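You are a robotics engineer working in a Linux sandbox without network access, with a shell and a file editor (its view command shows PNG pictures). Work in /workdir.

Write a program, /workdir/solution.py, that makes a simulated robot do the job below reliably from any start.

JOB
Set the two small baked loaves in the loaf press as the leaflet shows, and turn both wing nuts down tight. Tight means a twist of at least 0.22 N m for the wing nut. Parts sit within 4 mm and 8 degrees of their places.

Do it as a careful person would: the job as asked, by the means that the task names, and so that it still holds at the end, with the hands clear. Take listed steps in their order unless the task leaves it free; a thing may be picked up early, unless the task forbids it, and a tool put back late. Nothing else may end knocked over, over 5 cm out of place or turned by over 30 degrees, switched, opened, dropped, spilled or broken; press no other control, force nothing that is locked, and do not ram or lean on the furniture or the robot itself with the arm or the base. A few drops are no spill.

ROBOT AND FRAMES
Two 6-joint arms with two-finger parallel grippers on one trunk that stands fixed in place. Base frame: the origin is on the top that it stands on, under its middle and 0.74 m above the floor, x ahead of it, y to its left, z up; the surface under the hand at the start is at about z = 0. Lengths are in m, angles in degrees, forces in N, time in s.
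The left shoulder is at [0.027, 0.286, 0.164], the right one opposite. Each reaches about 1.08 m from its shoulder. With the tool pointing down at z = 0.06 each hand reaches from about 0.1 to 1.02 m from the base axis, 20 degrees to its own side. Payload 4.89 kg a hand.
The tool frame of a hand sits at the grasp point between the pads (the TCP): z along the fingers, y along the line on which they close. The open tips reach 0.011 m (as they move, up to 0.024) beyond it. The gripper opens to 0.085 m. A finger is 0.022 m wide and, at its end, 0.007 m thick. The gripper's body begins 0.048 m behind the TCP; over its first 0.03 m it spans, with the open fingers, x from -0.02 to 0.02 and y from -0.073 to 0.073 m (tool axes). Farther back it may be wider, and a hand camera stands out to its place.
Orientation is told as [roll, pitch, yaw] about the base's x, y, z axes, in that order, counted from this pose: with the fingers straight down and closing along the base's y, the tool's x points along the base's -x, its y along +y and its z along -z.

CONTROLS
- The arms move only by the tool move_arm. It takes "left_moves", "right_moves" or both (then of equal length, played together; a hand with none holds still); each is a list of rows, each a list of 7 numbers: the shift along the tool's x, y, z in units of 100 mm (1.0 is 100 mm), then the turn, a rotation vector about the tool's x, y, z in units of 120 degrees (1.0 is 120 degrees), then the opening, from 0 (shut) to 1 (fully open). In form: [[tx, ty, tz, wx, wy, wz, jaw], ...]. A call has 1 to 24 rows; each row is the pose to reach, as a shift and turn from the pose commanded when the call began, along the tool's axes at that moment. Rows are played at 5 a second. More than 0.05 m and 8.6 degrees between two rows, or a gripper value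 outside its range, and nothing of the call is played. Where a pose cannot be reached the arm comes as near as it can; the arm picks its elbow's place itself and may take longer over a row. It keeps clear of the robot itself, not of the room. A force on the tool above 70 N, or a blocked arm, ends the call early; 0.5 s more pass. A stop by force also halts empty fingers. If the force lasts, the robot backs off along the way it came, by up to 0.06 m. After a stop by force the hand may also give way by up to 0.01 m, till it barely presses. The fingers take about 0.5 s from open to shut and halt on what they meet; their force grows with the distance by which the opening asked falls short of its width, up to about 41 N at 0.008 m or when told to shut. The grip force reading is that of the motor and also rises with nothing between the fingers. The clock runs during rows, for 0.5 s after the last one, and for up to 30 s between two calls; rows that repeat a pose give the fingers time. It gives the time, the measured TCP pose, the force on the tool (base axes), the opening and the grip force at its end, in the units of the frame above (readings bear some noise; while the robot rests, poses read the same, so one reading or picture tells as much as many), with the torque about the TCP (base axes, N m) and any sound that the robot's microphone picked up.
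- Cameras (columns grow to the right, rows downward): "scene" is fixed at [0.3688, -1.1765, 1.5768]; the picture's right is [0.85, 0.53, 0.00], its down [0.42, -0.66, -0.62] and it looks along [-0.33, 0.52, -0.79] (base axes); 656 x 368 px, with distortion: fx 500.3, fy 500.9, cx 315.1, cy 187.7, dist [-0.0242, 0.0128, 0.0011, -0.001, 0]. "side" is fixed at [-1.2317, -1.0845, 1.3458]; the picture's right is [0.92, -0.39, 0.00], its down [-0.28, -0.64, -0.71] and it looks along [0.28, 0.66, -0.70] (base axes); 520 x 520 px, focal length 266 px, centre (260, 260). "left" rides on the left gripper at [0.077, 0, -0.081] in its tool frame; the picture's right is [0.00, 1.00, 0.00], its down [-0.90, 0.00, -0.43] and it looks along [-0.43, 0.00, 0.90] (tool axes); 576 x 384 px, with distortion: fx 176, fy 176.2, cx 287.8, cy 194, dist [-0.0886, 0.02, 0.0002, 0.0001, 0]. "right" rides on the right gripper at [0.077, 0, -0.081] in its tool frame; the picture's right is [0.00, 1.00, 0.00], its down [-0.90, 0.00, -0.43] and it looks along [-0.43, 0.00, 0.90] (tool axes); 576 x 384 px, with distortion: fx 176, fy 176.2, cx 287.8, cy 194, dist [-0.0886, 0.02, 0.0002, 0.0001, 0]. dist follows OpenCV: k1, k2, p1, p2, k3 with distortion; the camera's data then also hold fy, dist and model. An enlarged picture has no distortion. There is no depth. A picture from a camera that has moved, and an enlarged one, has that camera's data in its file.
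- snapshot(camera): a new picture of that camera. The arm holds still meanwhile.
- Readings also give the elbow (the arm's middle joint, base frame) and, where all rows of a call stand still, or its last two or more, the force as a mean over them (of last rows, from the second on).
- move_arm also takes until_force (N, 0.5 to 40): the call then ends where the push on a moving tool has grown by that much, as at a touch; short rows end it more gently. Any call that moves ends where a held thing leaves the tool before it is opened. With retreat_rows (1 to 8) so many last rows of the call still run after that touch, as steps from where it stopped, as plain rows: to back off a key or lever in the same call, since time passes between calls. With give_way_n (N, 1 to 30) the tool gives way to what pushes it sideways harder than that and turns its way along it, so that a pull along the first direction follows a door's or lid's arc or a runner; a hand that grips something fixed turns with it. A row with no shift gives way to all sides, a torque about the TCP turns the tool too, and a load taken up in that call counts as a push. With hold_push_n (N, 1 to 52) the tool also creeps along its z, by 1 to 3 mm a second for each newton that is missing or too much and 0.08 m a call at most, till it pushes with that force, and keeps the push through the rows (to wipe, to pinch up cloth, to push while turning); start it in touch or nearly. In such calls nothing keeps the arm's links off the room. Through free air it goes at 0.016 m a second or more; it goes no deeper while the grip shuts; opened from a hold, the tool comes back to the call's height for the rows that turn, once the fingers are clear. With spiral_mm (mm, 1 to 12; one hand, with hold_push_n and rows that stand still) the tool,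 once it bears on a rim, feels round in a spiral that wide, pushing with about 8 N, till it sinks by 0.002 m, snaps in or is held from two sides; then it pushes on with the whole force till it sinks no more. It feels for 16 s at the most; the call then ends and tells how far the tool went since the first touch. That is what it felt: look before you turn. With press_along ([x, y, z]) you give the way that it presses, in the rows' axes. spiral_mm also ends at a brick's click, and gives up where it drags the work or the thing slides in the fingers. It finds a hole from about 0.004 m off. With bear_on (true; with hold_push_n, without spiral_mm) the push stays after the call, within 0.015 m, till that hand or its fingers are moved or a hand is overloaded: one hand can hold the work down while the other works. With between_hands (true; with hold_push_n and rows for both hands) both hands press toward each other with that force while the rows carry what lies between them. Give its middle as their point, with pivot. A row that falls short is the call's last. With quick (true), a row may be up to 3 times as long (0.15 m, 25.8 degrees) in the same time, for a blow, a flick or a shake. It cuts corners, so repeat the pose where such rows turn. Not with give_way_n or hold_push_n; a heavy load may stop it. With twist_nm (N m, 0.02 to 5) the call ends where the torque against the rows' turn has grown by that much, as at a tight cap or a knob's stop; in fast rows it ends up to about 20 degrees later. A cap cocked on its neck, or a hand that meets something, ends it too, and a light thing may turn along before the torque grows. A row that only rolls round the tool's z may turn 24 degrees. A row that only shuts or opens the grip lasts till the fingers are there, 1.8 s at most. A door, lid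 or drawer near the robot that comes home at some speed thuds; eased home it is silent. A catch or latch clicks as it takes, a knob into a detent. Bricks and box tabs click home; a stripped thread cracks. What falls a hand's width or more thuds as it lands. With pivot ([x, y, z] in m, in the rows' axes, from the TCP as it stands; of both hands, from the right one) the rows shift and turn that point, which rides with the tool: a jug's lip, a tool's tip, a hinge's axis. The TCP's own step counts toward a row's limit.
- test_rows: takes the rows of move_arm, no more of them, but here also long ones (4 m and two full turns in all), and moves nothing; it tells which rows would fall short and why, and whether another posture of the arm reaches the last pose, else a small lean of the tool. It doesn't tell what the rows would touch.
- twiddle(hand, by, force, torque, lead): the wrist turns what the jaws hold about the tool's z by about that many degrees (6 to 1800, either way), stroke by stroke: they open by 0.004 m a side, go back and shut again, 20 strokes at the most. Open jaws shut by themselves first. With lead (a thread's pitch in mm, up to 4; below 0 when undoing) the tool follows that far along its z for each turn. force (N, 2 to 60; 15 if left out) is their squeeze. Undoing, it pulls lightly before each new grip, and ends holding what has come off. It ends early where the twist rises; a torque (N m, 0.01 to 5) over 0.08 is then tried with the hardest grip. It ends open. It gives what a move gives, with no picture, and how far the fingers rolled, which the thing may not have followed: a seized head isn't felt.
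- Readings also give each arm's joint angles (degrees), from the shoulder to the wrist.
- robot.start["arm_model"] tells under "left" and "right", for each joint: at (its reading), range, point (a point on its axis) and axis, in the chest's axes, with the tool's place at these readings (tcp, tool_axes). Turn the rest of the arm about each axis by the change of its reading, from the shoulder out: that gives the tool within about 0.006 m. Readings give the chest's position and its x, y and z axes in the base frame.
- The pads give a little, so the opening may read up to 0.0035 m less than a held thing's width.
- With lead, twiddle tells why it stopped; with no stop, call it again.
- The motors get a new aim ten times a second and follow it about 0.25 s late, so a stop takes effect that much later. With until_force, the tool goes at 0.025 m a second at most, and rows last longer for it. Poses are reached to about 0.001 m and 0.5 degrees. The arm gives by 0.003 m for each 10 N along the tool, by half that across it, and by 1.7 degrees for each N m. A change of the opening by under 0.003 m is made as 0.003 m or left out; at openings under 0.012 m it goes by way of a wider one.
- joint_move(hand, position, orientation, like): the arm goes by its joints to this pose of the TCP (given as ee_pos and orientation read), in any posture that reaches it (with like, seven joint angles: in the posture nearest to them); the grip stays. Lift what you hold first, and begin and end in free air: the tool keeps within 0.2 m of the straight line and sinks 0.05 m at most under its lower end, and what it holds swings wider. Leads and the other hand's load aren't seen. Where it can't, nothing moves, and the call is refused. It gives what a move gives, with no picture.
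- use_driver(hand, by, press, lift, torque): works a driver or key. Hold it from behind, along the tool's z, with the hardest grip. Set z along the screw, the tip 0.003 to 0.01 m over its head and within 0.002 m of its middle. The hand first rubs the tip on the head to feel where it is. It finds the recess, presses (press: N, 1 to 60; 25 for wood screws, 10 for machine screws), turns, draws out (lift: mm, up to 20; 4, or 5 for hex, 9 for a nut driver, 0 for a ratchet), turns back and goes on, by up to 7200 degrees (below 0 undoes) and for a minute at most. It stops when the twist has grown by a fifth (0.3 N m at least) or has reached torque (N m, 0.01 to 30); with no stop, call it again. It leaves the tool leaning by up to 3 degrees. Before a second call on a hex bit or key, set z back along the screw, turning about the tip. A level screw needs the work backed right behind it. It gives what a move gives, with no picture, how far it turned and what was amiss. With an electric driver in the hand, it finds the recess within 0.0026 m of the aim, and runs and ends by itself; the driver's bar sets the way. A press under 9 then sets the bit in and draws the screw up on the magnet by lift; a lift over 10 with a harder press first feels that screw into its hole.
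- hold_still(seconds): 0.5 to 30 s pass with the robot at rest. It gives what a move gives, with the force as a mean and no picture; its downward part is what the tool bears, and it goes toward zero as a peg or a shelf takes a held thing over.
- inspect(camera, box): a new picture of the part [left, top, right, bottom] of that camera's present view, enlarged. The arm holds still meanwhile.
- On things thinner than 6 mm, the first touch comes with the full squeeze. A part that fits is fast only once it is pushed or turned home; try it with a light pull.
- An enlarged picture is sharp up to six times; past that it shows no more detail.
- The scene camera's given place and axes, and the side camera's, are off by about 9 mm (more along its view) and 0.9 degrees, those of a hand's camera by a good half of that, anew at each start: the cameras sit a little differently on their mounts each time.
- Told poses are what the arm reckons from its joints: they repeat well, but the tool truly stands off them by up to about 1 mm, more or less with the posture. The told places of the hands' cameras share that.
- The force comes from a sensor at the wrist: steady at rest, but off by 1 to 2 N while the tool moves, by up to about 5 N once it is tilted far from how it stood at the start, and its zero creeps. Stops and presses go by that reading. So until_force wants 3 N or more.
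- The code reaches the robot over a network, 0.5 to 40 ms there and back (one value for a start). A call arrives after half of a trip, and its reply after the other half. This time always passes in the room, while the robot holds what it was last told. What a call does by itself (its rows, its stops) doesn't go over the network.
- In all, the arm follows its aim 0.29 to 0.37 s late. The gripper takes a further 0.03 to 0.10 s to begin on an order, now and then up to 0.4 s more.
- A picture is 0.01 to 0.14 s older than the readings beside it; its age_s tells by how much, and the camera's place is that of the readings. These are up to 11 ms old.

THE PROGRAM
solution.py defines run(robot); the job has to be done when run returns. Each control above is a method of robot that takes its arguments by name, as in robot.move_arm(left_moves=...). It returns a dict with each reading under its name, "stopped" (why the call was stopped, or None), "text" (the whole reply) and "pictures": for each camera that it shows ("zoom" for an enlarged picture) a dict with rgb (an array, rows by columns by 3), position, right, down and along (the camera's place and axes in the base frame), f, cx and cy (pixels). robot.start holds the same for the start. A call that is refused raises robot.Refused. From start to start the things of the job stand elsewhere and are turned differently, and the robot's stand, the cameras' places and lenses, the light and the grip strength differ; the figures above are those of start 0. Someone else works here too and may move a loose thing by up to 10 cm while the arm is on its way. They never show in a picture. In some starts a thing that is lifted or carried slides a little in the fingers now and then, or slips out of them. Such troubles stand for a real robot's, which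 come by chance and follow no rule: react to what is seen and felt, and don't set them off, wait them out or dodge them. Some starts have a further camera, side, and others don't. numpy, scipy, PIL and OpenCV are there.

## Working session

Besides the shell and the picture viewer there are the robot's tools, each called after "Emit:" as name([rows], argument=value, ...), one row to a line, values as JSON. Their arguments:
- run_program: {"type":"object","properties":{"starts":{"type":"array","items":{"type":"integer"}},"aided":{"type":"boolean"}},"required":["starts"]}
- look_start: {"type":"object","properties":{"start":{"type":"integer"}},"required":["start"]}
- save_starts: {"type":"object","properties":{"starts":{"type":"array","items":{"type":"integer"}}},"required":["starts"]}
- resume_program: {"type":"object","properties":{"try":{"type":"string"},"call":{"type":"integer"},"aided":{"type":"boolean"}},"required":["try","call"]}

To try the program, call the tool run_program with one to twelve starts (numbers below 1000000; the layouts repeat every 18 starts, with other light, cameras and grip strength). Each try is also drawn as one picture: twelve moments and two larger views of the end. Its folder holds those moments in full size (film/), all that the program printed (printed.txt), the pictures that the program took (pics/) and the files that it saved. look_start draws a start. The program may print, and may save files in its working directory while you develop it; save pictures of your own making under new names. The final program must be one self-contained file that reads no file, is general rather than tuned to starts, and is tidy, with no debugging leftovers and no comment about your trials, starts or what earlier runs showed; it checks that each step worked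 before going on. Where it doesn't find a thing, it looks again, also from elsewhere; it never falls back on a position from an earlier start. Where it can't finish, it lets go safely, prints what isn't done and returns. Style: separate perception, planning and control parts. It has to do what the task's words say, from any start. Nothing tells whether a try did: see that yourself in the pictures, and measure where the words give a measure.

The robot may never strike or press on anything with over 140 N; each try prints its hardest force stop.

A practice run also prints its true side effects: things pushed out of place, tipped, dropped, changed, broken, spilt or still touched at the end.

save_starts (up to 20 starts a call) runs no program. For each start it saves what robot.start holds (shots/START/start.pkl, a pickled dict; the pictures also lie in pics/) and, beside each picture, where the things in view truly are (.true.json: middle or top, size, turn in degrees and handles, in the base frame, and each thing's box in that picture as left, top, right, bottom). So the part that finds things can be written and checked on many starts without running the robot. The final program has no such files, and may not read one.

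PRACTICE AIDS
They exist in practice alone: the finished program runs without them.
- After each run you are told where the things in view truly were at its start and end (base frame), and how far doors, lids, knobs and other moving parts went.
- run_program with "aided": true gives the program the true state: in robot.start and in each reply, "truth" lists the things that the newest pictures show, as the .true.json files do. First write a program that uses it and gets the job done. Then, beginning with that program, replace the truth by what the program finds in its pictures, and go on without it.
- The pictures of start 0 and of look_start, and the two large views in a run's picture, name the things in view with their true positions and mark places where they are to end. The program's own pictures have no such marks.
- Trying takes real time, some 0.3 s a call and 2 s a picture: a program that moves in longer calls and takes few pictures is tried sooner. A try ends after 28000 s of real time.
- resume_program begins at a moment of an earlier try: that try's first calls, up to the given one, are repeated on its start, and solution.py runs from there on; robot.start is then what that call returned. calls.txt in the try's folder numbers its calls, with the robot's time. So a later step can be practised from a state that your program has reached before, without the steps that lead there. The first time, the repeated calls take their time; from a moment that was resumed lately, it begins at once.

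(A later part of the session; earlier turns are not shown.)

```bash
cd /workdir && cat src/s_arms.py src/t_mover.py src/x_job.py
```

```text
# ======================================================================================
# Control: moving the arms and taking pictures
# ======================================================================================

class Setback(Exception):
    """Something has not worked out, and may be tried again."""


class Arms:
    """Both arms. Keeps the latest readings, and the poses and openings that were commanded."""
    ROWS_PER_CALL = 24

    def __init__(self, robot):
        self.robot, self.reading = robot, robot.start
        self.aim = {hand: self.pose(hand) for hand in HANDS}
        self.opening = {hand: min(self.gap(hand), FULL_OPENING) for hand in HANDS}

    def pose(self, hand):
        rotation = Rotation.from_euler("xyz", self.reading[f"{hand}_orientation"], degrees=True).as_matrix()
        return pose(rotation, self.reading[f"{hand}_ee_pos"]) @ DOWN

    def gap(self, hand):
        return self.reading[f"{hand}_finger_gap"]

    def squeeze(self, hand):
        return self.reading[f"{hand}_grip_force"]

    def force(self, hand):
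        return np.array(self.reading[f"{hand}_contact_force"])

    def torque(self, hand):
        return np.array(self.reading[f"{hand}_ft_torque"])

    def play(self, hand, path, **options):
        """Plays a list of tool poses. Returns why it was stopped, or None."""
        for part in np.array_split(np.arange(len(path)), -(-len(path) // self.ROWS_PER_CALL)):
            stopped = self._call(hand, [path[i] for i in part], options)
            if stopped:
                return stopped
        return None

    def can_play(self, hand, path):
        """Whether the robot itself expects to reach each of a few poses, one after the other."""
        try:
            reply = self.robot.test_rows(**self._rows(hand, path))
        except self.robot.Refused:
            return True
        return "every row is in reach" in reply["text"]

    def _call(self, hand, path, options):
        try:
            self.reading = self.robot.move_arm(**self._rows(hand, path), **options)
        except self.robot.Refused as refusal:
            raise Setback(f"the robot refused a move: {refusal}") from refusal
        stopped, now = self.reading["stopped"], self.pose(hand)
        slack = 1 if "out of reach" in self.reading["text"] else 4
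        if stopped and "on the row's line" in stopped:
            self.aim[hand] = nearest_on_path([self.aim[hand]] + path, now)
        elif stopped or "hold_push_n" in options:
            self.aim[hand] = now
        elif distance(now, path[-1]) > 3 * MM * slack or turn_between(now, path[-1]) > 1.5 * slack:
            self.aim[hand] = now
            raise Setback(f"the {hand} hand fell short of its aim")
        else:
            self.aim[hand] = path[-1]
        return stopped

    def _rows(self, hand, path):
        """The rows for a list of tool poses. Their turns count on past a half turn, as the wrist does."""
        rows, turned = [], np.zeros(3)
        for T in path:
            step = inverse(self.aim[hand]) @ T
            vector = np.degrees(rotation_vector(step))
            turned = min((vector + laps * 360 * unit(vector) for laps in (0, -1, 1)), key=lambda v: np.linalg.norm(v - turned))
            rows.append(np.r_[step[:3, 3] / 0.1, turned / 120, self.opening[hand] / FULL_OPENING].tolist())
        return {f"{hand}_moves": rows}

    def go(self, hand, target, step=0.03, **options):
        """Moves the tool straight to a pose."""
        return self.play(hand, straight(self.aim[hand], target, step), **options)

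    def set_jaws(self, hand, opening):
        self.opening[hand] = float(np.clip(opening, 0, FULL_OPENING))
        return self.play(hand, [self.aim[hand]])

    def rest(self, seconds=0.5):
        self.reading = self.robot.hold_still(seconds=seconds)

    def settle(self, hand):
        """Lets a free hand come to rest, and corrects the record of its commanded pose."""
        self.rest()
        self.aim[hand] = blend(self.aim[hand], self.pose(hand), [0.4])[0]


class HandCamera:
    """The camera on one hand, with the mount that places it on the tool."""
    SHARP_ZOOM = 6

    def __init__(self, arms, hand):
        self.arms, self.hand = arms, hand
        picture = arms.robot.start["pictures"][hand]
        self.size = np.array(picture["rgb"].shape[1::-1])
        self.lens = np.array([[picture["f"], 0, picture["cx"]], [0, picture.get("fy", picture["f"]), picture["cy"]], [0, 0, 1]])
        self.distortion = np.array(picture.get("dist", np.zeros(5)), float)
        self.mount = inverse(arms.pose(hand)) @ pose(self._told_axes(picture), picture["position"])
        self.told_mount, self.green = self.mount, np.array(PLAIN_GREEN)

    @staticmethod
    def _told_axes(picture):
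        return Rotation.from_matrix(np.array([picture["right"], picture["down"], picture["along"]]).T).as_matrix()

    def enlarge(self, middle, zoom):
        """A view of the part of the picture round a pixel."""
        half = self.size / 2 / np.clip(zoom, 1, self.SHARP_ZOOM)
        middle = np.clip(middle, half, self.size - half)
        box = np.round(np.r_[middle - half, middle + half]).astype(int).tolist()
        picture = self.arms.robot.inspect(camera=self.hand, box=box)["pictures"]["zoom"]
        tool = pose(self._told_axes(picture) @ self.told_mount[:3, :3].T, self.arms.pose(self.hand)[:3, 3])
        return View(picture["rgb"], picture["f"], (picture["cx"] - 0.5, picture["cy"] - 0.5), tool, self.mount)

    def _pixel_box(self, points, border):
        local = transform(inverse(self.arms.pose(self.hand) @ self.mount), points)
        local[:, 2] = np.maximum(local[:, 2], 0.02)
        local[:, :2] = np.clip(local[:, :2], -2 * local[:, 2:], 2 * local[:, 2:])
        pixels = cv2.projectPoints(local, np.zeros(3), np.zeros(3), self.lens, self.distortion)[0][:, 0]
        return np.clip(pixels.min(0) - border, 0, self.size), np.clip(pixels.max(0) + border, 0, self.size)

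    def look_at(self, points, tiles=1):
        """The most enlarged view that shows all the points, stitched from tiles x tiles pictures."""
        low, high = self._pixel_box(points, border=5)
        span = np.maximum(high - low, 1) / tiles
        zoom = (self.size / (span + 6 * (tiles > 1))).min()
        views = [self.enlarge(low + span * (np.array(place) + 0.5), zoom) for place in np.ndindex(tiles, tiles)]
        view = views[0] if tiles == 1 else stitched(views)
        view.green = self.green
        view.add_screen(hand_shape(round(self.arms.gap(self.hand), 3)), view.tool)
        return view


class Mover:
    """Takes one hand at a time along planned routes, with the other one out of the way."""
    ROUTES_TRIED = 6

    def __init__(self, arms, router):
        self.arms, self.router = arms, router
        self.load = None

    def _routes(self, hand, target):
        load = self.load if self.load and self.load.hand == hand else None
        gap = max(self.arms.gap(hand), self.arms.opening[hand])
        return itertools.islice(self.router.routes(hand, self.arms.aim, target, gap, load), self.ROUTES_TRIED)

    def way(self, hand, target, onward=()):
        """A route to a pose that the robot expects to manage, as it does the poses after it; or None."""
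        room = Arms.ROWS_PER_CALL - len(onward)
        return next((path for path in self._routes(hand, target) if self.arms.can_play(hand, thinned(path, room) + list(onward))), None)

    def travel(self, hand, target):
        """Goes to a pose and comes to rest there."""
        path = self.way(hand, target)
        if path is None:
            raise Setback(f"the {hand} hand finds no free way")
        stopped = self.arms.play(hand, path)
        self.arms.settle(hand)
        if stopped:
            raise Setback(f"the {hand} hand was stopped on its way")

    def park(self, hand):
        if distance(self.arms.aim[hand], PARKED[hand]) > 0.01:
            self.travel(hand, PARKED[hand])

    def rehearses(self, transfer):
        """Whether there are ways for the whole of a transfer."""
        hand, pick, place = transfer.hand, transfer.pick, transfer.place
        self.park(other(hand))
        load = Load(hand, transfer.thing, inverse(transfer.grip.tool), transfer.grip.width)
        lifted = {**self.arms.aim, hand: moved(pick.tool, Planner.FIRST_LIFT * EZ)}
        carries = itertools.islice(self.router.routes(hand, lifted, place.above, load.width, load), 2)
        return any(self.way(hand, pick.above, [pick.tool, *thinned(carry, 12), place.tool]) for carry in carries)

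    def slide(self, hand, offset, step=0.03):
        """Moves the tool straight by an offset."""
        self.arms.go(hand, moved(self.arms.aim[hand], offset), step)

    def feel(self, hand, target, force, step):
        """Moves slowly towards a pose; tells whether it met something on the way."""
        return bool(self.arms.go(hand, target, step, until_force=force))


# ======================================================================================
# The job
# ======================================================================================

class Unfinished(Exception):
    """A step of the job cannot be done."""


class Job:
    ROUNDS = 18

    def __init__(self, robot):
        start = robot.start
        chest = pose(np.array(start["chest axes"]).T, start["chest position"])
        kinematics = {hand: Kinematics(start["arm_model"][hand], chest) for hand in HANDS}
        self.arms = Arms(robot)
        self.scene = Scene([arm.points[0] for arm in kinematics.values()])
        self.planner = Planner(Router(kinematics, self.scene))
        self.mover = Mover(self.arms, self.planner.router)
        self.surveyor = Surveyor(self.mover, {hand: HandCamera(self.arms, hand) for hand in HANDS}, self.scene)
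        self.handler = Handler(self.mover, self.surveyor, self.planner)
        self.doubts = collections.Counter()
        self.seats = {}

    def persist(self, step, done):
        """Repeats a step until it is done, and sets things in order after each setback."""
        setbacks, shaken, reason = 0, False, "it gets no further"
        for _ in range(self.ROUNDS):
            try:
                if shaken:
                    self._recover(look_round=setbacks % 3 == 0)
                    shaken = False
                if not done():
                    step()
            except Setback as setback:
                setbacks, shaken, reason = setbacks + 1, True, setback
                print(f"Setback: {setback}.")
            if done() and not shaken:
                return
        raise Unfinished(reason)

    def _recover(self, look_round):
        self.handler.withdraw()
        if self.surveyor.calibrated:
            if look_round:
                self.surveyor.refresh()
            if self.scene.base.lost:
                self.surveyor.search(self.scene.base)
            if self.mover.load:
                self.handler.unload()

    def carry_out(self, transfers):
        """Carries out the first of the transfers for which there are ways. Tells whether there was one."""
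        transfer = next(filter(self.mover.rehearses, transfers), None)
        if transfer:
            self.doubts[transfer.thing, transfer.hand, id(transfer.grip)] += 1
            self.handler.pick(transfer)
            self.handler.place(transfer.seat, transfer.grip, transfer.place)
        return transfer is not None

    def _steady_base(self):
        base = self.scene.base
        if base.lost:
            self.surveyor.search(base)
        if not self.planner.base_is_steady(base) and self.carry_out(itertools.islice(self.planner.steadyings(base), Planner.CHOICES)):
            self.handler.refit(base)
        base.placed = True

    def _fill_one(self, seats):
        empty = [seat for seat in seats if seat.thing is None]
        loose = [thing for thing in self.scene.of_kind(empty[0].kind) if not thing.placed]
        for thing in loose:
            if thing.lost:
                near = [seat for seat in empty if thing.pose is not None and np.hypot(*(seat.pose[:3, 3] - thing.middle)[:2]) < 0.04]
                if any(self.handler.look_into(seat, thing) for seat in near):
                    return
                self.surveyor.search(thing)

        def cost(transfer):
            doubts = self.doubts[transfer.thing, transfer.hand, id(transfer.grip)]
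            return transfer.cost + 0.5 * doubts + 0.2 * (transfer.hand != self.handler.hand)

        if not self.carry_out(self.planner.choices(loose, empty, cost)):
            raise Setback(f"no hand can take a {loose[0].kind.name} where it lies")

    def fill(self, seats):
        """Puts a part into each of the seats."""
        self.seats[seats[0].kind.name] = seats
        self.persist(lambda: self._fill_one(seats), lambda: all(seat.thing for seat in seats))

    def placed(self, kind):
        return [seat.thing for seat in self.seats[kind.name]]

    def fasten(self):
        """Runs both nuts down before either is tightened, so that the bar comes down evenly."""
        nuts = [Screwing(self.handler, seat) for seat in self.seats[NUT.name]]
        for nut in nuts:
            self.persist(nut.step, lambda: nut.seated)
        for nut in nuts:
            self.persist(nut.step, lambda: nut.tight)

    def steps(self):
        """The leaflet's steps in their order, each with its name."""
        base, sides = self.scene.base, (-1, 1)
        return [
            ("finding the parts", lambda: self.persist(self.surveyor.survey, lambda: self.surveyor.calibrated)),
            ("setting the base level", lambda: self.persist(self._steady_base, lambda: base.placed)),
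            ("the moulds", lambda: self.fill([mould_seat(base, side) for side in sides])),
            ("the loaves", lambda: self.fill([loaf_seat(mould) for mould in self.placed(MOULD)])),
            ("the pressing plates", lambda: self.fill([plate_seat(mould) for mould in self.placed(MOULD)])),
            ("the spacers", lambda: self.fill([spacer_seat(plate) for plate in self.placed(PLATE)])),
            ("the bar", lambda: self.fill([bar_seat(base)])),
            ("the washers", lambda: self.fill([washer_seat(base, side) for side in sides])),
            ("the wing nuts", lambda: self.fill([nut_seat(base, side) for side in sides])),
            ("tightening the wing nuts", self.fasten),
        ]

    def _empty_hand(self):
        if self.mover.load:
            self.mover.load.transfer = None
            self.handler.unload()

    def clear_hands(self):
        """Puts down whatever is held, and takes both hands up out of the way."""
        for step in (self.handler.withdraw, self._empty_hand, *(functools.partial(self.mover.park, hand) for hand in HANDS)):
            try:
                step()
            except Setback as setback:
                print(f"While clearing the hands: {setback}.")


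def run(robot):
    job = Job(robot)
    steps = job.steps()
    try:
        while steps:
            steps[0][1]()
            steps.pop(0)
        print("The loaves are in the press, and both wing nuts are tight.")
    except Unfinished as reason:
        print(f"Not done, because {reason}: {', '.join(name for name, _ in steps)}.")
    job.clear_hands()
```

```bash
cd /workdir && cat src/u_surveyor.py src/f_scene.py src/d_kinds.py
```

```text
def vantage(camera, point, yaw, lean, length):
    """The tool pose that sets a hand's camera at a distance from a point."""
    axes = turn(EZ, yaw) @ turn(EY, lean) @ DOWN
    return moved(axes, point - transform(axes, camera.mount[:3, 3] + length * EZ))


class Surveyor:
    """Moves the hand cameras about to calibrate them and to find things."""
    OVERLOOKS = {"left": ((0.46, 0.23), (0.26, 0.29)), "right": ((0.46, -0.18), (0.26, -0.25))}
    HALVES = {"left": (-0.04, 0.54), "right": (-0.5, 0.1)}
    SIDES = {"left": 1, "right": -1}
    CALIBRATION_SIGHTS = ((90, 10), (20, 30), (-20, -25), (-90, 25))  # yaw and lean
    GOOD_CALIBRATION = 0.5
    HEIGHTS = (0.4, 0.36, 0.43)

    def __init__(self, mover, cameras, scene):
        self.mover, self.cameras, self.scene = mover, cameras, scene
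        self.heights = itertools.cycle(self.HEIGHTS)
        self.calibrated = False

    def look(self, hand, points, tiles=1):
        view = self.cameras[hand].look_at(points, tiles)
        if self.scene.leaflet is not None:
            view.add_screen(LEAFLET_SHAPE, self.scene.leaflet)
        return view

    def _look_past_load(self, hand, points):
        view, load = self.look(hand, points, tiles=2), self.mover.load
        if load and load.hand == hand:
            view.add_screen(load.thing.kind.shape, view.tool @ load.in_hand)
        return view

    def overlook(self):
        """For each hand, views of its half of the table, from another height than the last time."""
        views, height = {}, next(self.heights)
        for hand, spots in self.OVERLOOKS.items():
            corners = np.array([(x, y, 0.02) for x in Scene.REGION[:2] for y in self.HALVES[hand]])
            views[hand] = []
            for x, y in spots:
                self.mover.travel(hand, shift(x, y, height) @ turn(EZ, -90 * self.SIDES[hand]) @ DOWN)
                views[hand].append(self._look_past_load(hand, corners))
            self.mover.park(hand)
        return views

    def survey(self):
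        """Finds the board, calibrates both cameras on the bar, and then finds all the parts."""
        self.scene.leaflet = None
        by_hand = self.overlook()
        views = by_hand["left"] + by_hand["right"]
        for hand in HANDS:
            self.cameras[hand].green = board_hue(by_hand[hand])
            for view in by_hand[hand]:
                view.green = self.cameras[hand].green
        self._find_furniture(views)
        bar = self._finder(views, Scene.REGION).rough_pose(BAR)
        if bar is None:
            raise Setback("the bar is not in sight")
        for hand in HANDS:
            self._calibrate(hand, bar, by_hand[hand])
        self._find_furniture(views)
        for view in views:
            view.add_screen(LEAFLET_SHAPE, self.scene.leaflet)
        self._find_lost(self.scene.things, views, Scene.REGION)
        self.scene.pegs = [PEG_SOLID.at(shift(*washer.middle[:2])) for washer in self.scene.of_kind(WASHER) if not washer.lost]
        self.calibrated = True

    def _find_furniture(self, views):
        board = find_board(views, Scene.REGION)
        if board is None:
            raise Setback("the board is not in sight")
        self.scene.board, self.scene.leaflet = board, find_leaflet(views, board)

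    def _finder(self, views, region):
        for view in views:
            view.blockers = []
        return Finder(views, self.scene.ground(), region, self.scene.bodies())

    def _find_lost(self, things, views, region):
        for kind in KINDS:
            wanted = [thing for thing in things if thing.kind is kind and thing.lost and (kind is BASE or not thing.placed)]
            for T in self._finder(views, region).find(kind, len(wanted)):
                nearest = min((thing for thing in wanted if thing.lost), key=lambda thing: thing.pose is not None and distance(thing.pose, T))
                self.scene.record(nearest, T)

    def _calibrate(self, hand, bar, overlooks):
        camera, middle = self.cameras[hand], transform(bar, BAR.middle)
        around = transform(bar, block(310, 90, 0, 14))
        self.mover.park(other(hand))
        views = []
        for yaw, lean in self.CALIBRATION_SIGHTS:
            self.stand_over(hand, middle, self.SIDES[hand] * yaw, lean, 0.26)
            views.append(self.look(hand, around))
        hold, best = belief([0.01, 0.01, 0.1 * MM], [0.05, 0.05, 3]), (None, 0.0)
        for offset in [0 * EX] + [7 * MM * sign * axis for axis in (EX, EY, EZ) for sign in (-1, 1)]:
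            found = calibrated_mount(camera.told_mount, moved(camera.told_mount, offset), views + overlooks, BAR.shape, bar, hold)
            best = max(best, found, key=lambda entry: entry[1])
        if best[1] < self.GOOD_CALIBRATION:
            raise Setback(f"the {hand} camera's views do not agree")
        camera.mount = best[0]
        for view in overlooks:
            view.remount(camera.mount)

    def stand_over(self, hand, point, yaw, lean, length):
        """Brings a camera as near to a wanted vantage as the room allows."""
        reach = self.mover.router.reach(hand, floor=self.scene.unknown_height())
        for swerve, share, extra in itertools.product((0, 30, -30, 180), (1, 0.6, 0), (0, 0.02, 0.04, 0.07)):
            T = vantage(self.cameras[hand], point, yaw + swerve, share * lean, length + extra)
            if reach.check(T[None], self.mover.arms.opening[hand])[1][0] > 8 * MM and self.mover.way(hand, T):
                return self.mover.travel(hand, T)
        raise Setback("there is no room to look from")

    def search(self, thing):
        """Looks for a lost part: round where it was last seen, and then over the whole table."""
        if thing.pose is not None:
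            place, reach = thing.middle, 0.12 + thing.kind.radius
            hand = HANDS[bool(place[1] < self.scene.board[1, 3])]
            region = (place[0] - reach, place[0] + reach, place[1] - reach, place[1] + reach)
            corners = np.array([(x, y, 0.02) for x in region[:2] for y in region[2:]])
            middle = np.array([np.clip(place[0], 0.27, 0.45), np.clip(place[1], -0.3, 0.33), 0.02])
            self.mover.park(other(hand))
            views = []
            for yaw, lean in ((-90 * self.SIDES[hand], 10), (0, -12)):
                self.stand_over(hand, middle, yaw, lean, 0.33)
                views.append(self._look_past_load(hand, corners))
            self._find_lost([thing], views, region)
        if thing.lost:
            self.refresh()
        if thing.lost:
            raise Setback(f"a {thing.kind.name} is not to be found")

    def refresh(self):
        """Looks over the whole table and finds all the loose parts anew."""
        for hand in HANDS:
            self.mover.park(hand)
        views = sum(self.overlook().values(), [])
        held = self.mover.load and self.mover.load.thing
        loose = [thing for thing in self.scene.things if thing is not held and not thing.placed]
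        for thing in loose:
            self.scene.lose(thing)
        self._find_lost([self.scene.base] + loose, views, Scene.REGION)


class Scene:
    """What is known of the work place: the robot's stand, the board, the leaflet and the parts."""
    REGION = (0.05, 0.64, -0.5, 0.54)
    SURROUNDINGS = [drum_solid(100, 0, 1200),                    # the robot's mast
                    box_solid(2000, 800, 0, 200, y=1050),        # the counter to the left, with its things
                    box_solid(400, 3000, 0, 1200, x=1050)]       # the wall ahead
    LOOSE_HEIGHT, PRESS_HEIGHT, LEAFLET_HEIGHT = 0.075, 0.17, 0.28

    def __init__(self, feet):
        self.fixtures = self.SURROUNDINGS + [drum_solid(165, 0, 55).at(shift(*foot[:2])) for foot in feet]
        self.board = self.leaflet = None
        self.pegs = []  # those of the board, on which the washers lie
        self.things = [Thing(kind, lost=True) for kind in KINDS for _ in range(kind.count)]
        self.base = self.of_kind(BASE)[0]

    def of_kind(self, kind):
        return [thing for thing in self.things if thing.kind is kind]

    def known(self, without=()):
        return [thing for thing in self.things if not thing.lost and thing not in without]

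    def unknown_height(self):
        """The height under which things may stand that are not where they are thought to be."""
        return self.LEAFLET_HEIGHT if self.leaflet is None else self.PRESS_HEIGHT if self.base.lost else self.LOOSE_HEIGHT

    def bodies(self, without=()):
        """The solids of all that stands on the table and on the board."""
        leaflet = [] if self.leaflet is None else [LEAFLET_SOLID.at(self.leaflet)]
        return self.fixtures + leaflet + [solid for thing in self.known(without) for solid in thing.solids()]

    def solids(self, without=()):
        return self.bodies(without) + self.pegs + ([] if self.board is None else [BOARD_SOLID.at(self.board)])

    def ground(self):
        return Ground([BOARD_SOLID.at(self.board)])

    def fitted(self, thing, views, guess, reach, hold):
        """A fit of a part's pose that leaves out the edges which other parts hide."""
        for view in views:
            view.blockers = [(near.kind.walls or near.kind.shape, near.pose) for near in self.known([thing])
                             if distance(near.pose, guess) < near.kind.radius + thing.kind.radius + 0.1]
        fit = fit_shape(thing.kind.shape, guess, views, reach, hold)
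        if thing.kind.is_round:
            fit.pose = unspun(fit.pose, guess)
        return fit

    def lose(self, thing):
        """Marks a part as one to be searched for. What has been placed on the base is lost along with it."""
        for other_thing in self.things:
            other_thing.lost |= other_thing is thing or (thing is self.base and other_thing.placed)

    def record(self, thing, T):
        """Notes where a part has been found. What has been placed on the base has moved along with it."""
        if thing is self.base and thing.pose is not None:
            T = min(T @ BASE.symmetries, key=lambda variant: turn_between(variant, thing.pose))
            for rider in self.things:
                if rider.placed and rider is not thing:
                    rider.pose, rider.lost = T @ inverse(thing.pose) @ rider.pose, False
        thing.pose, thing.lost = T, False


def box_solid(length, width, bottom, top, x=0.0, y=0.0, radius=0.0):
    return Solid(shift(x * MM, y * MM, (bottom + top) / 2 * MM), MM * np.array([length, width, top - bottom]) / 2, radius * MM)


def drum_solid(diameter, bottom, top, x=0.0):
    return box_solid(diameter, diameter, bottom, top, x, radius=diameter / 2)


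@dataclass
class Rest:
    """A way in which a part can lie on a level floor."""
    tip: np.ndarray         # its turn from upright
    period: float           # the turn about the vertical that brings it to the same look
    usual: bool = True
    rolls: bool = False     # whether it may also have rolled about its own z
    raised: float = 0.0     # the height of a holder under it


@dataclass
class Kind:
    name: str
    count: int
    material: str
    shape: Shape
    solids: list
    rests: list
    turns: int              # how many turns about its z leave it looking the same
    least_score: float      # a right fit to a close view scores more than this
    flips: bool = False     # whether it is the same upside down
    yaw_step: float = 15.0  # how finely its turn has to be guessed before a fit
    walls: Shape = None     # what hides other things, if it is hollow
    teeters: float = 0.0    # a tilt from which it falls upright, for standing it up with a less steep hand

    def __post_init__(self):
        corners = self.shape.corners
        self.middle = (corners.min(0) + corners.max(0)) / 2
        self.radius = np.linalg.norm(corners - self.middle, axis=1).max()
        self.skin = np.vstack([corners, self.shape.samples[:, :3]])
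        flips = [np.eye(4), shift(z=2 * self.middle[2]) @ turn(EX, 180)][:1 + self.flips]
        self.symmetries = np.array([turn(EZ, 360 * k / self.turns) @ flip for flip in flips for k in range(self.turns)])

    @property
    def is_round(self):
        return self.turns > 2

    @property
    def landings(self):
        """The ways in which it may be let go on a level floor."""
        return [rest for rest in self.rests if rest.usual and not rest.raised] + [Rest(turn(EX, self.teeters), 360)] * (self.teeters > 0)

    def landed(self, T):
        """The pose in which it comes to rest when it is let go on a level floor."""
        if not 5 < angle(T[:3, 2], EZ) < self.teeters + 10:
            return T
        points = transform(T, self.skin)
        pivot = points[points[:, 2].argmin()]
        return shift(*pivot) @ aligning(T[:3, 2], EZ) @ shift(*-pivot) @ T

    def lying(self, rest, yaw):
        """Its pose in a rest with its middle at the origin."""
        return turn(EZ, yaw) @ rest.tip @ shift(*-self.middle)


UPRIGHT = np.eye(4)
BASE = Kind("base", 1, "blue", base_shape(),
            [box_solid(290, 100, 0, 22)] + [drum_solid(*size, x) for x in (-STUD_X, STUD_X)
                                            for size in ((15, 18, SHOULDER_Z), (8, SHOULDER_Z, STUD_TOP_Z))],
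            [Rest(UPRIGHT, 180)], turns=2, least_score=0.38, yaw_step=3)
BAR = Kind("bar", 1, "wood", bar_shape(), [box_solid(284, 32, 0, 14)],
           [Rest(UPRIGHT, 180), Rest(turn(EX, 90), 180, usual=False)], turns=2, least_score=0.55, flips=True, yaw_step=2)
MOULD = Kind("mould", 2, "grey", mould_shape(),
             [box_solid(91.5, 2.5, 0, 54, y=y) for y in (-27.5, 27.5)]
             + [box_solid(2.5, 57.5, 0, 54, x=x) for x in (-44.5, 44.5)] + [box_solid(91.5, 57.5, 0, 3)],
             [Rest(UPRIGHT, 180), Rest(turn(EX, 90), 360, usual=False), Rest(turn(EY, 90), 360, usual=False),
              Rest(turn(EX, 180), 180, usual=False)], turns=2, least_score=0.38, yaw_step=7.5, walls=mould_walls())
PLATE = Kind("plate", 2, "grey", plate_shape(), [box_solid(83, 49, 0, 8), drum_solid(16, 8, 29)],
             [Rest(UPRIGHT, 180), Rest(turn(EX, 131), 360, usual=False), Rest(turn(EY, 149), 360, usual=False)],
             turns=2, least_score=0.4, yaw_step=7.5)
LOAF = Kind("loaf", 2, "crust", Shape(3 * MM).add_solid(block(81, 47, 0, 40, inset=5.5), 5.5 * MM, creases=False),
            [box_solid(82, 48, 0, 40, radius=5)],
            [Rest(UPRIGHT, 180), Rest(turn(EX, 90), 180, usual=False), Rest(turn(EY, 90), 180, usual=False)],
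            turns=2, least_score=0.33, flips=True, yaw_step=7.5)
SPACER = Kind("spacer", 2, "wood", tube_shape(32, 17.3, 30, 2.5 * MM), [drum_solid(32, 0, 30)],
              [Rest(UPRIGHT, 0), Rest(turn(EX, 90), 180, rolls=True)], turns=24, least_score=0.5, flips=True, yaw_step=22.5)
WASHER = Kind("washer", 2, "grey", tube_shape(24, 8.8, 4, 2 * MM), [drum_solid(24, 0, 4)],
              [Rest(UPRIGHT, 0, raised=8 * MM), Rest(UPRIGHT, 0)], turns=24, least_score=0.5, flips=True)
NUT = Kind("wing nut", 2, "grey", nut_shape(), [drum_solid(17, 0, 12), box_solid(42, 3.7, 4, 21)],
           [Rest(UPRIGHT, 180), Rest(turn(EX, 90), 360, rolls=True), Rest(turn(EX, 124), 360, usual=False)],
           turns=2, least_score=0.52, yaw_step=20, teeters=26)
KINDS = (BASE, BAR, MOULD, PLATE, LOAF, SPACER, WASHER, NUT)

BOARD_SHAPE = Shape(12 * MM).add_solid(block(680, 310, 0, 12, inset=1), 1 * MM, creases=False)
BOARD_SOLID = box_solid(680, 310, 0, 12)
PEG_SOLID = drum_solid(13, 12, 25)
LEAFLET_SHAPE = Shape(12 * MM).add_solid(block(420, 326, -0.5, 0.5, y=163), creases=False)
LEAFLET_SOLID = box_solid(424, 332, -150, 4, y=163)
LEAFLET_BEHIND_BOARD = shift(y=0.164) @ turn(EX, 54)


@dataclass(eq=False)
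class Thing:
    kind: Kind
    pose: np.ndarray = None  # where it is, or was last seen
    lost: bool = False
    placed: bool = False

    @property
    def middle(self):
        return transform(self.pose, self.kind.middle)

    def resting_belief(self):
        """How far a closer look may correct the pose of the part where it rests."""
        upright, lying = abs(self.pose[2, 2]) > 0.9995, abs(self.pose[2, 2]) < 0.03
        if upright or lying:
            return resting_belief(self.pose, True, lying and any(rest.rolls for rest in self.kind.rests), 3 * MM)
        return belief([3 * MM, 3 * MM, 0.4 * MM], [1.5, 1.5, 5])

    def solids(self, margin=0.0):
        return [solid.at(self.pose, margin) for solid in self.kind.solids]
```

```bash
cd /workdir && cat dev/mock.py dev/e11.py dev/trace.py dev/dv.py dev/ed.py; cat src/c_shapes.py
```

```text
"""mock.py STARTS: runs the job's logic and planning on a kinematic stand-in (no pictures)"""
exec(open('/workdir/dev/sv.py').read())
import pickle,sys,traceback
SC=pickle.load(open('/workdir/dev/scenes.pkl','rb')); KN={k.name:k for k in KINDS}
class Mock:
    Refused=KeyboardInterrupt
    def __init__(s,n):
        s.start=pickle.load(open(f'/workdir/shots/{n%18}/start.pkl','rb')); s.r={k:v for k,v in s.start.items() if k!='pictures'}; s.r['stopped']=None; s.r['text']=''; s.rows=0; s.calls=0
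        s.T={h:pose(rpy2R(s.r[h+'_orientation']),s.r[h+'_ee_pos']) for h in HANDS}; s.width=0; s.tw=0
    def test_rows(s,**k):
        assert all(len(v)<=24 for v in k.values()); return {'text':'every row is in reach'}
    def move_arm(s,**k):
        s.calls+=1; s.r['stopped']=None
        for h in HANDS:
            R=k.get(h+'_moves')
            if R:
                assert 1<=len(R)<=24; R=np.array(R); s.rows+=len(R); prev=np.eye(4)
                for r in R:
                    T=pose(spin(np.radians(r[3:6]*120)),r[:3]*.1); d=(inverse(prev)@T); roll=angle(d[:3,2],EZ)<.3 and distance(T,prev)<.003
                    assert distance(T,prev)<=0.05 and turn_between(T,prev)<=(24 if roll else 8.6),(distance(T,prev),turn_between(T,prev)); prev=T
                s.T[h]=s.T[h]@T; s.r[h+'_ee_pos']=s.T[h][:3,3].tolist(); s.r[h+'_orientation']=Rotation.from_matrix(s.T[h][:3,:3]@R0).as_euler('xyz',degrees=True).tolist()
                s.r[h+'_finger_gap']=max(R[-1,6]*.085,s.width if R[-1,6]==0 else 0); s.r[h+'_grip_force']=3
                if 'twist_nm' in k:
                    s.tw+=1
                    if s.tw%12==0: s.r['stopped']='the torque grew'
                s.r[h+'_ft_torque']=[0,0,s.r[h+'_ft_torque'][2]+.05]
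        return dict(s.r)
    def hold_still(s,seconds): s.calls+=1; return dict(s.r)
def mock_job(n,scene=None):
    m=Mock(n); job=Job(m); S=scene or SC[n]
    class V:
        def __init__(s,h): s.tool=job.arms.pose(h)
        def add_screen(s,*a): pass
    job.surveyor.look=lambda h,*a,**k:V(h)
    job.scene.fitted=lambda thing,views,guess,reach,hold:Fit(guess,0.7,1)
    def survey():
        job.surveyor.overlook(); job.scene.board,job.scene.leaflet=S['board'],S['leaf']
        bar=[T for k,T in S['things'] if k=='bar'][0]
        for h in HANDS:
            job.mover.park(other(h))
            for yaw,lean in job.surveyor.CALIBRATION_SIGHTS: job.surveyor.stand_over(h,bar[:3,3],job.surveyor.SIDES[h]*yaw,lean,.26)
        for k,T in S['things']: job.scene.record([t for t in job.scene.of_kind(KN[k]) if t.lost][0],T)
        job.surveyor.calibrated=True; job.scene.pegs=[PEG_SOLID.at(shift(*w.middle[:2])) for w in job.scene.of_kind(WASHER)]
    job.surveyor.survey=survey; job.surveyor.refresh=lambda:None; job.ROUNDS=6; globals()['top_likeness']=lambda *a:1
    pick=job.handler.pick; job.line=''
    def p(t):
        m.width=t.grip.width; job.line+=f' {t.thing.kind.name[:3]}:{t.hand[0]}'+(f'({t.cost:.1f},{angle(t.pick.tool[:3,2],-EZ):.0f}/{angle(t.place.tool[:3,2],-EZ):.0f})' if t.cost>1.2 else '')+('*' if t.seat.host is None else '')
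        if t.thing.kind is BASE: job.line+=f'[{difference(t.seat.pose@t.place.variant,t.thing.pose)[:2].round(3)} {min(turn_between(t.seat.pose@v,t.thing.pose) for v in t.seat.variants):.0f}]'
        pick(t)
    job.handler.pick=p
    return m,job
if 'mock' in sys.argv[0]:
  for n in map(int,sys.argv[1:]):
    m,job=mock_job(n); t0=time.time()
    try:
        for name,step in job.steps(): step()
        job.clear_hands()
    except Unfinished as e: print('   UNFINISHED',name,e)
    except Exception: traceback.print_exc(limit=-3)
    print(n,job.line,'| rows',m.rows,'calls',m.calls,'cpu',round(time.time()-t0),flush=True)
import pickle,time,random
def run(robot):
    job=Job(robot); A=job.arms; M=job.mover; L=[]
    loaves=[t for t in robot.start['truth'] if 'baked loaf' in t['name']]
    M.park('left'); h='right'; sg=[1]; cur=[]
    def rec(tag,a): r=A.reading; cur.append((tag,a,r['t'],A.gap(h)*1e3,A.squeeze(h),bool(r['stopped']),A.force(h)[2]))
    def still(a): A.set_jaws(h,a*MM); rec('still',a)
    G=grips(81,33,8,[0],across=(0,))[0]
    for k,t in enumerate(loaves):
        T=shift(*t['centre'])@turn(EZ,t['yaw'])@shift(z=-0.02)
        st=job.planner.taking(M.router.reach(h),LOAF,T,G)
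        if st is None or t['tilt']>2: continue
        A.opening[h]=0.085; M.travel(h,st.above)
        tr=robot.snapshot(camera='right')['truth']; t2=min([u for u in tr if 'baked loaf' in u['name']],key=lambda u:np.linalg.norm(np.subtract(u['centre'],t['centre'])))
        T=shift(*t2['centre'])@turn(EZ,t2['yaw'])@shift(z=-0.02); st=job.planner.taking(M.router.reach(h),LOAF,T,G)
        if st is None: continue
        M.travel(h,st.above)
        A.go(h,st.tool,0.01); A.rest(); home=A.aim[h]
        for a in ([78]*2+[76]*6+[74.5]*6,[75]*7+[73]*7)[k]:
            still(85); A.go(h,home); cur[:]=cur[-1:]
            still(a)
            M.slide(h,0.006*EZ); rec('up',a); A.rest(1); rec('rest',a); A.go(h,home); rec('down',a)
            L.append((k,list(cur)))
        still(85); M.slide(h,0.07*EZ)
    pickle.dump(L,open('g.pkl','wb'))
import time,sys,pickle,traceback
_R=[None]; _LOG=open('notes.txt','w')
def note(*a,loud=False):
    t=_R[0].last.get('t',0) if _R[0] else 0
    line=f"{t:5.0f} #{_R[0].n} "+' '.join(str(x) for x in a); _LOG.write(line+'\n'); _LOG.flush()
np.set_printoptions(precision=1,suppress=True,linewidth=200)
NAMES={'base':'base','bar':'bar','mould':'mould','plate':'plate','loaf':'baked loaf','spacer':'spacer','washer':'washer','wing nut':'nut'}
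def true_err(kind,T):
    tr=[t for t in _R[0].truth if NAMES[kind.name] in t['name'] and 'leaflet' not in t['name']]
    if not tr: return '-'
    m=transform(T,kind.middle); c=min(tr,key=lambda t:np.linalg.norm(m-t['centre']))
    tilt=angle(T[:3,2],EZ); tilt=min(tilt,180-tilt) if kind.flips else tilt
    return f"err{(m-c['centre'])*1e3} yaw{(heading(T[:3,0])-c['yaw']+90)%180-90 if kind.turns==2 else 0:.1f} tilt{tilt:.1f}/{c['tilt']}"
def wrap(cls,name,before=None,after=None):
    f=getattr(cls,name)
    def g(self,*a,**k):
        if before: before(self,*a,**k)
        r=f(self,*a,**k)
        if after: after(self,r,*a,**k)
        return r
    setattr(cls,name,g)
_FITS=open('fits.pkl','wb')
def _fitted(s,r,thing,views,guess,reach,hold):
    who=sys._getframe(2).f_code.co_name; v=views[0]
    pickle.dump(dict(n=_R[0].n-1,who=who,kind=thing.kind.name,guess=guess,pose=r.pose,score=r.score,seen=r.seen,reach=reach,hold=hold,cam=v.camera,tool=v.tool,f=v.f,centre=v.centre,green=v.green,nviews=len(views),things=[(t.kind.name,t.pose,t is thing) for t in s.known()],leaflet=s.leaflet,board=s.board),_FITS); _FITS.flush()
    if not(who=='_measure_hold' and reach>3*MM) and who!='<genexpr>': note('  fit',who,thing.kind.name,f'{r.score:.2f} seen{r.seen:.2f} d',difference(r.pose,guess)*np.r_[[1e3]*3,[57.3]*3],true_err(thing.kind,r.pose))
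wrap(Scene,'fitted',after=_fitted)
wrap(Handler,'pick',before=lambda s,t:note('PICK',t.thing.kind.name,t.hand,t.thing.middle*1e3,f'cost {t.grip.cost:.1f}+{t.pick.cost:.1f}+{t.place.cost:.1f} tilt {angle(t.pick.tool[:3,2],-EZ):.0f}/{angle(t.place.tool[:3,2],-EZ):.0f}','STAGE'*(t.seat.host is None)),
     after=lambda s,r,t:note('  held gap',round(s.arms.gap(s.hand)*1e3,1),'N',s.arms.squeeze(s.hand),'F',s.arms.force(s.hand)))
wrap(Handler,'_measure_hold',before=lambda s,v:setattr(s,'_b',s.mover.load.in_hand),after=lambda s,r,v:note('  in hand d',difference(s.mover.load.in_hand,s._b)*np.r_[[1e3]*3,[57.3]*3]))
wrap(Handler,'unload',before=lambda s:note('UNLOAD'))
_tl=top_likeness
def top_likeness(*a):
    r=_tl(*a); note(f'  likeness {r:.2f}'); return r
wrap(Mover,'feel',before=lambda s,h,*a:setattr(s,'_f',s.arms.force(h)),after=lambda s,r,h,T,*a:note('  feel',r,'left',(s.arms.pose(h)-T)[:3,3]*1e3,'dF',s.arms.force(h)-s._f))
wrap(Mover,'rehearses',after=lambda s,r,t:r or note('  rehearsal fails',t.thing.kind.name,t.hand,round(t.cost,1)))
wrap(Arms,'can_play',after=lambda s,r,h,p:r or note('  cannot play',_R[0].text[:150]))
wrap(Surveyor,'search',before=lambda s,t:note('SEARCH',t.kind.name,None if t.pose is None else t.middle*1e3),after=lambda s,r,t:note('  found',t.middle*1e3,true_err(t.kind,t.pose)))
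wrap(Surveyor,'refresh',before=lambda s:note('REFRESH'),after=lambda s,r:note('  lost',[t.kind.name for t in s.scene.things if t.lost]))
wrap(Surveyor,'survey',after=lambda s,r:note('SURVEYED',[t.kind.name for t in s.scene.things if t.lost],[(s.cameras[h].mount-s.cameras[h].told_mount)[:3,3]*1e3 for h in HANDS]))
wrap(Screwing,'_look',after=lambda s,r:note('  nut height',round(s.height*1e3,1),'yaw',round(s.yaw),true_err(NUT,s.nut.pose)))
wrap(Screwing,'_turn',after=lambda s,r,g,a,b,step,**k:step<20 and note('  turn',round(a),round(b),k or '',(r or '')[-30:],'tw',s.arms.torque(s.handler.hand)[2],'F',s.arms.force(s.handler.hand),'h',round(s.height*1e3,1),'gap',round(s.arms.gap(s.handler.hand)*1e3,1)))
_print=print
def print(*a):
    _print(*a)
    if a and not str(a[0]).startswith(' '): note('>>>',*a)
_run=run
def run(robot):
    t0=time.time(); _R[0]=robot=Recorder(robot)
    try: _run(robot)
    except Exception: traceback.print_exc(file=_LOG); _print(traceback.format_exc(limit=-1,chain=False)[-300:])
    note('END real',round(time.time()-t0))
import sys; sys.path.insert(0,'/workdir/dev')
import glob
for _f in sorted(glob.glob('/workdir/src/[a-z]_*.py')): exec(compile(open(_f).read(),_f,'exec'))
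from logs import *
np.set_printoptions(precision=4,suppress=True,linewidth=200)
R0=np.diag([-1.,1,-1])
def rpy2R(o): return Rotation.from_euler('xyz',o,degrees=True).as_matrix()@R0
def told(p):
    u,_,v=np.linalg.svd(np.array([p['right'],p['down'],p['along']]).T); return pose(u@v,p['position'])
def shots(L):
    prev=L[0]['reply']; out=[]
    for e in L:
        if 'left_ee_pos' in e['reply']: prev=e['reply']
        if e['name']=='inspect':
            p=pic(e); h=e['kw']['camera']
            out.append(dict(n=e['n'],tag=e['tag'],hand=h,pic=p,told=told(p),ee=pose(rpy2R(prev[h+'_orientation']),prev[h+'_ee_pos']) if h in('left','right') else None,gap=prev.get(h+'_finger_gap'),truth=e['reply'].get('truth'),box=e['kw']['box']))
    return out
def draw(view,items,scale=1,crop=None):
    im=cv2.resize(view.rgb,None,fx=scale,fy=scale,interpolation=cv2.INTER_CUBIC)
    for k,(shape,T) in enumerate(items):
        P=transform(T,shape.outline(transform(inverse(T),view.eye))[0]); P=P[view.sees(P)]
        for u in (view.project(P)[0]+0.5)*scale-0.5: cv2.circle(im,tuple(np.round(u*16).astype(int)),12,[(255,0,0),(0,0,255),(255,0,255)][k%3],-1,cv2.LINE_AA,4)
    return im
def ortho(view,T,ext,res=0.1e-3,grid=5):
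    """rectify onto plane z=0 of frame T; ext in mm (x0,x1,y0,y1); y up"""
    xs=np.arange(ext[0]*1e-3,ext[1]*1e-3,res); ys=np.arange(ext[3]*1e-3,ext[2]*1e-3,-res)
    X,Y=np.meshgrid(xs,ys); im=sample(view.rgb,view.project(transform(T,np.stack([X,Y,0*X],-1)))[0])
    if grid:
        for x in range(int(np.ceil(ext[0]/grid))*grid,int(ext[1])+1,grid):
            for y in range(int(np.ceil(ext[2]/grid))*grid,int(ext[3])+1,grid):
                u,v=int(round((x-ext[0])*1e-3/res)),int(round((ext[3]-y)*1e-3/res)); cv2.drawMarker(im,(u,v),(255,0,0),0,5)
                if y==int(np.ceil(ext[2]/grid))*grid: cv2.putText(im,str(x),(u-8,im.shape[0]-4),0,0.35,(255,255,0),1,cv2.LINE_AA)
                if x==int(np.ceil(ext[0]/grid))*grid: cv2.putText(im,str(y),(1,v+4),0,0.35,(255,255,0),1,cv2.LINE_AA)
    return im
_t=np.radians(25.5)
MOUNT0=pose(np.array([[0,1,0],[-np.cos(_t),0,-np.sin(_t)],[-np.sin(_t),0,np.cos(_t)]]).T,[0.077,0,-0.081])
def camof(s,c,mode='ee'):
    C=s['told']
    if mode=='ee': C=pose(C[:3,:3]@MOUNT0[:3,:3].T,s['ee'][:3,3])@MOUNT0
    return C@nudged(np.eye(4),c)
def viewof(s,c,mode='ee',off=-0.5):
    return View(s['pic']['rgb'],s['pic']['f'],(s['pic']['cx']+off,s['pic']['cy']+off),camof(s,c,mode),np.eye(4))
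def adjust(items,c,free_cam=True,mode='ee',widths=(2,1,.6,.4,.3,.3),off=-0.5,fscale=False):
    """items: dict(make,dims,free,T,hold(6 sigmas),shots)"""
    from scipy.spatial import cKDTree
    c=c.copy(); extra=np.zeros(3)
    for width in widths:
        n=9+sum(6+len(i['free']) for i in items); N=np.zeros((n,n)); b=np.zeros(n); k=9; res=[]
        N[:6,:6]+=np.eye(6)*(1 if free_cam else 1e18); N[6:9,6:9]+=np.eye(3)*(1e-3 if fscale else 1e18)
        for it in items:
            sh=it['make'](**it['dims']); pert=[it['make'](**{**it['dims'],f:it['dims'][f]+0.02}) for f in it['free']]; T=it['T']; m_=6+len(pert); rr=[]
            for s in it['shots']:
                v=viewof(s,c,mode,off); v.centre=v.centre+extra[:2]; v.f*=1+extra[2]; v.blockers=it.get('block',lambda s:[])(s)
                m=EdgeMatch(v,sh,T,(2.5*width+.5)*MM)
                if not m.count: continue
                P,g,w,way,sc=m.pull(T,width*MM); C=v.camera; J=np.zeros((len(g),n))
                J[:,:6]=np.c_[-way@C[:3,:3],-np.cross(P-C[:3,3],way)@C[:3,:3]]
                J[:,6:8]=m.normals*m.scale[:,None]; J[:,8]=((m.pixels-v.centre)*m.normals).sum(1)*m.scale
                J[:,k:k+6]=np.c_[way,np.cross(P-T[:3,3],way)]
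                for j,ps in enumerate(pert):
                    Q=ps.outline(transform(inverse(T),v.eye))[0]; d,ix=cKDTree(Q).query(m.local)
                    D=(Q[ix]-m.local)/0.02; D[d>0.1e-3]=0; J[:,k+6+j]=((D@T[:3,:3].T)*way).sum(1)
                N+=J.T*w@J*1e7; b+=J.T*w@g*1e7; rr.append(sc.mean())
            res.append(np.round(rr,2))
            N[k:k+6,k:k+6]+=np.diag(1/np.square(it.get('hold',[.01,.01,.01,1e-6,1e-6,.1]))); N[k+6:k+m_,k+6:k+m_]+=np.eye(m_-6)*1; k+=m_
        x=np.linalg.solve(N,b); c+=x[:6]; extra+=x[6:9]; k=9
        for it in items:
            it['T']=nudged(it['T'],x[k:k+6])
            for j,f in enumerate(it['free']): it['dims'][f]+=float(x[k+6+j])
            k+=6+len(it['free'])
    print('cam',c[:3]*1e3,np.degrees(c[3:]),extra)
    for it,r in zip(items,res): print(it['make'].__name__,it['T'][:3,3]*1e3,round(heading(it['T'][:3,0]),2),{k:round(v,2) for k,v in it['dims'].items()},r)
    return c
def sub(p,*pairs):
    p=p if p.startswith('/') else '/workdir/'+p
    s=open(p).read()
    for a,b in pairs:
        assert a in s,(p,a)
        s=s.replace(a,b)
    open(p,'w').write(s)
def between(p,a,b,new):
    p=p if p.startswith('/') else '/workdir/'+p
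    s=open(p).read(); i=s.index(a); j=s.index(b,i+1) if b else len(s); open(p,'w').write(s[:i]+new+s[j:])


# ======================================================================================
# The parts of the loaf press. Each has its origin under its middle and x along its length.
# Their measures are in millimetres.
# ======================================================================================

STUD_X, SHOULDER_Z, STUD_TOP_Z = 125, 100, 136.5
SEAT_X, SEAT_Z = 52, 18


def block(length, width, bottom, top, x=0.0, y=0.0, inset=0.0):
    """Corners of a box given in millimetres."""
    dx, dy = length / 2 - inset, width / 2 - inset
    return MM * np.array(list(itertools.product((x - dx, x + dx), (y - dy, y + dy), (bottom + inset, top - inset))))


def ring(diameter, z, x=0.0, sides=32):
    """Points of a level circle given in millimetres."""
    a = np.arange(sides) * 2 * np.pi / sides
    return MM * np.c_[x + diameter / 2 * np.cos(a), diameter / 2 * np.sin(a), np.full(sides, z)]


def drum(diameter, bottom, top, x=0.0):
    return np.vstack([ring(diameter, bottom, x), ring(diameter, top, x)])


def rounded_oblong(length, width, radius, z):
    """Points of a level rectangle with round corners given in millimetres."""
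    return MM * np.array([(sx * (length / 2 - radius) + radius * np.cos(a), sy * (width / 2 - radius) + radius * np.sin(a), z)
                          for k, (sx, sy) in enumerate(((1, 1), (-1, 1), (-1, -1), (1, -1)))
                          for a in np.radians(90 * k + np.array([0, 30, 60, 90]))])


def tube_shape(diameter, bore, height, spacing):
    shape = Shape(spacing).add_solid(drum(diameter, 0, height))
    return shape.add_loop(ring(bore, height, sides=20), EZ).add_loop(ring(bore, 0, sides=20), -EZ)


def base_shape():
    shape = Shape(7 * MM).add_solid(block(290, 100, 0, 18, inset=3), 3 * MM, creases=False)
    for side, end in itertools.product((-1, 1), repeat=2):
        shape.add_solid(block(3, 66, 17, 22, side * SEAT_X + end * 48.5))
        for y in (-31.5, 31.5):
            shape.add_solid(block(35, 3, 17, 22, side * SEAT_X + end * 29.5, y))
    for x in (-STUD_X, STUD_X):
        shape.add_solid(drum(15, 18, SHOULDER_Z, x))
    shape.spacing = 2 * MM
    for x in (-STUD_X, STUD_X):
        shape.add_solid(np.vstack([drum(7.8, SHOULDER_Z, STUD_TOP_Z - 2, x), ring(5.7, STUD_TOP_Z, x)]))
    return shape


def bar_shape():
    shape = Shape(5 * MM).add_solid(block(284, 32, 0, 14))
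    for x in (-STUD_X, STUD_X):
        shape.add_loop(ring(10, 14, x, 16), EZ).add_loop(ring(10, 0, x, 16), -EZ)
    return shape


def mould_shape():
    outer = np.vstack([rounded_oblong(91.5, 57.5, 6, z) for z in (0, 54)])
    return Shape(4 * MM).add_solid(outer).add_loop(rounded_oblong(86.7, 53.3, 3.5, 54), EZ)


def mould_walls():
    shape = Shape(1).add_solid(block(88, 54, 0, 2.5), edges=False)
    for side in (-1, 1):
        shape.add_solid(block(88, 2, 0, 54, y=side * 27.7), edges=False).add_solid(block(2, 54, 0, 54, x=side * 44.6), edges=False)
    return shape


def plate_shape():
    shape = Shape(3 * MM).add_solid(block(83, 49, 0, 8, inset=1.7), 1.7 * MM, creases=False)
    return shape.add_solid(np.vstack([drum(16, 8, 25.4), ring(12, 29)]))


WING = [(7, 2.6), (18.7, 6.2), (21, 16.8), (20.6, 18.8), (19, 20.2), (14, 21.1), (12, 20.2), (7, 11.8)]


def nut_shape():
    shape = tube_shape(17, 8.7, 12, 1.5 * MM)
    for side in (-1, 1):
        shape.add_solid(MM * np.array([(side * x, y, z) for x, z in WING for y in (-1.85, 1.85)]))
    return shape


@functools.lru_cache(128)
def hand_shape(gap):
    """The fingers and the palm at an opening, as far as they can block the hand camera's sight."""
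    y, z = gap / 2 / MM, finger_reach(gap) / MM
    shape = Shape(1).add_solid(block(40, 60, -110, -48), edges=False)
    for side in (-1, 1):
        pieces = [block(23, 8, z - 38, z + 0.5, y=y + 3.8), block(16, 14, z - 42, z - 6, y=y + 7),
                  np.vstack([block(40, 16, z - 50, z - 37, y=y + 9), block(30, 14, z - 58, z - 44, y=y + 27),
                             block(40, 66, -92, -80, y=36)])]
        for corners in pieces:
            shape.add_solid(corners * [1, side, 1], edges=False)
    return shape
```

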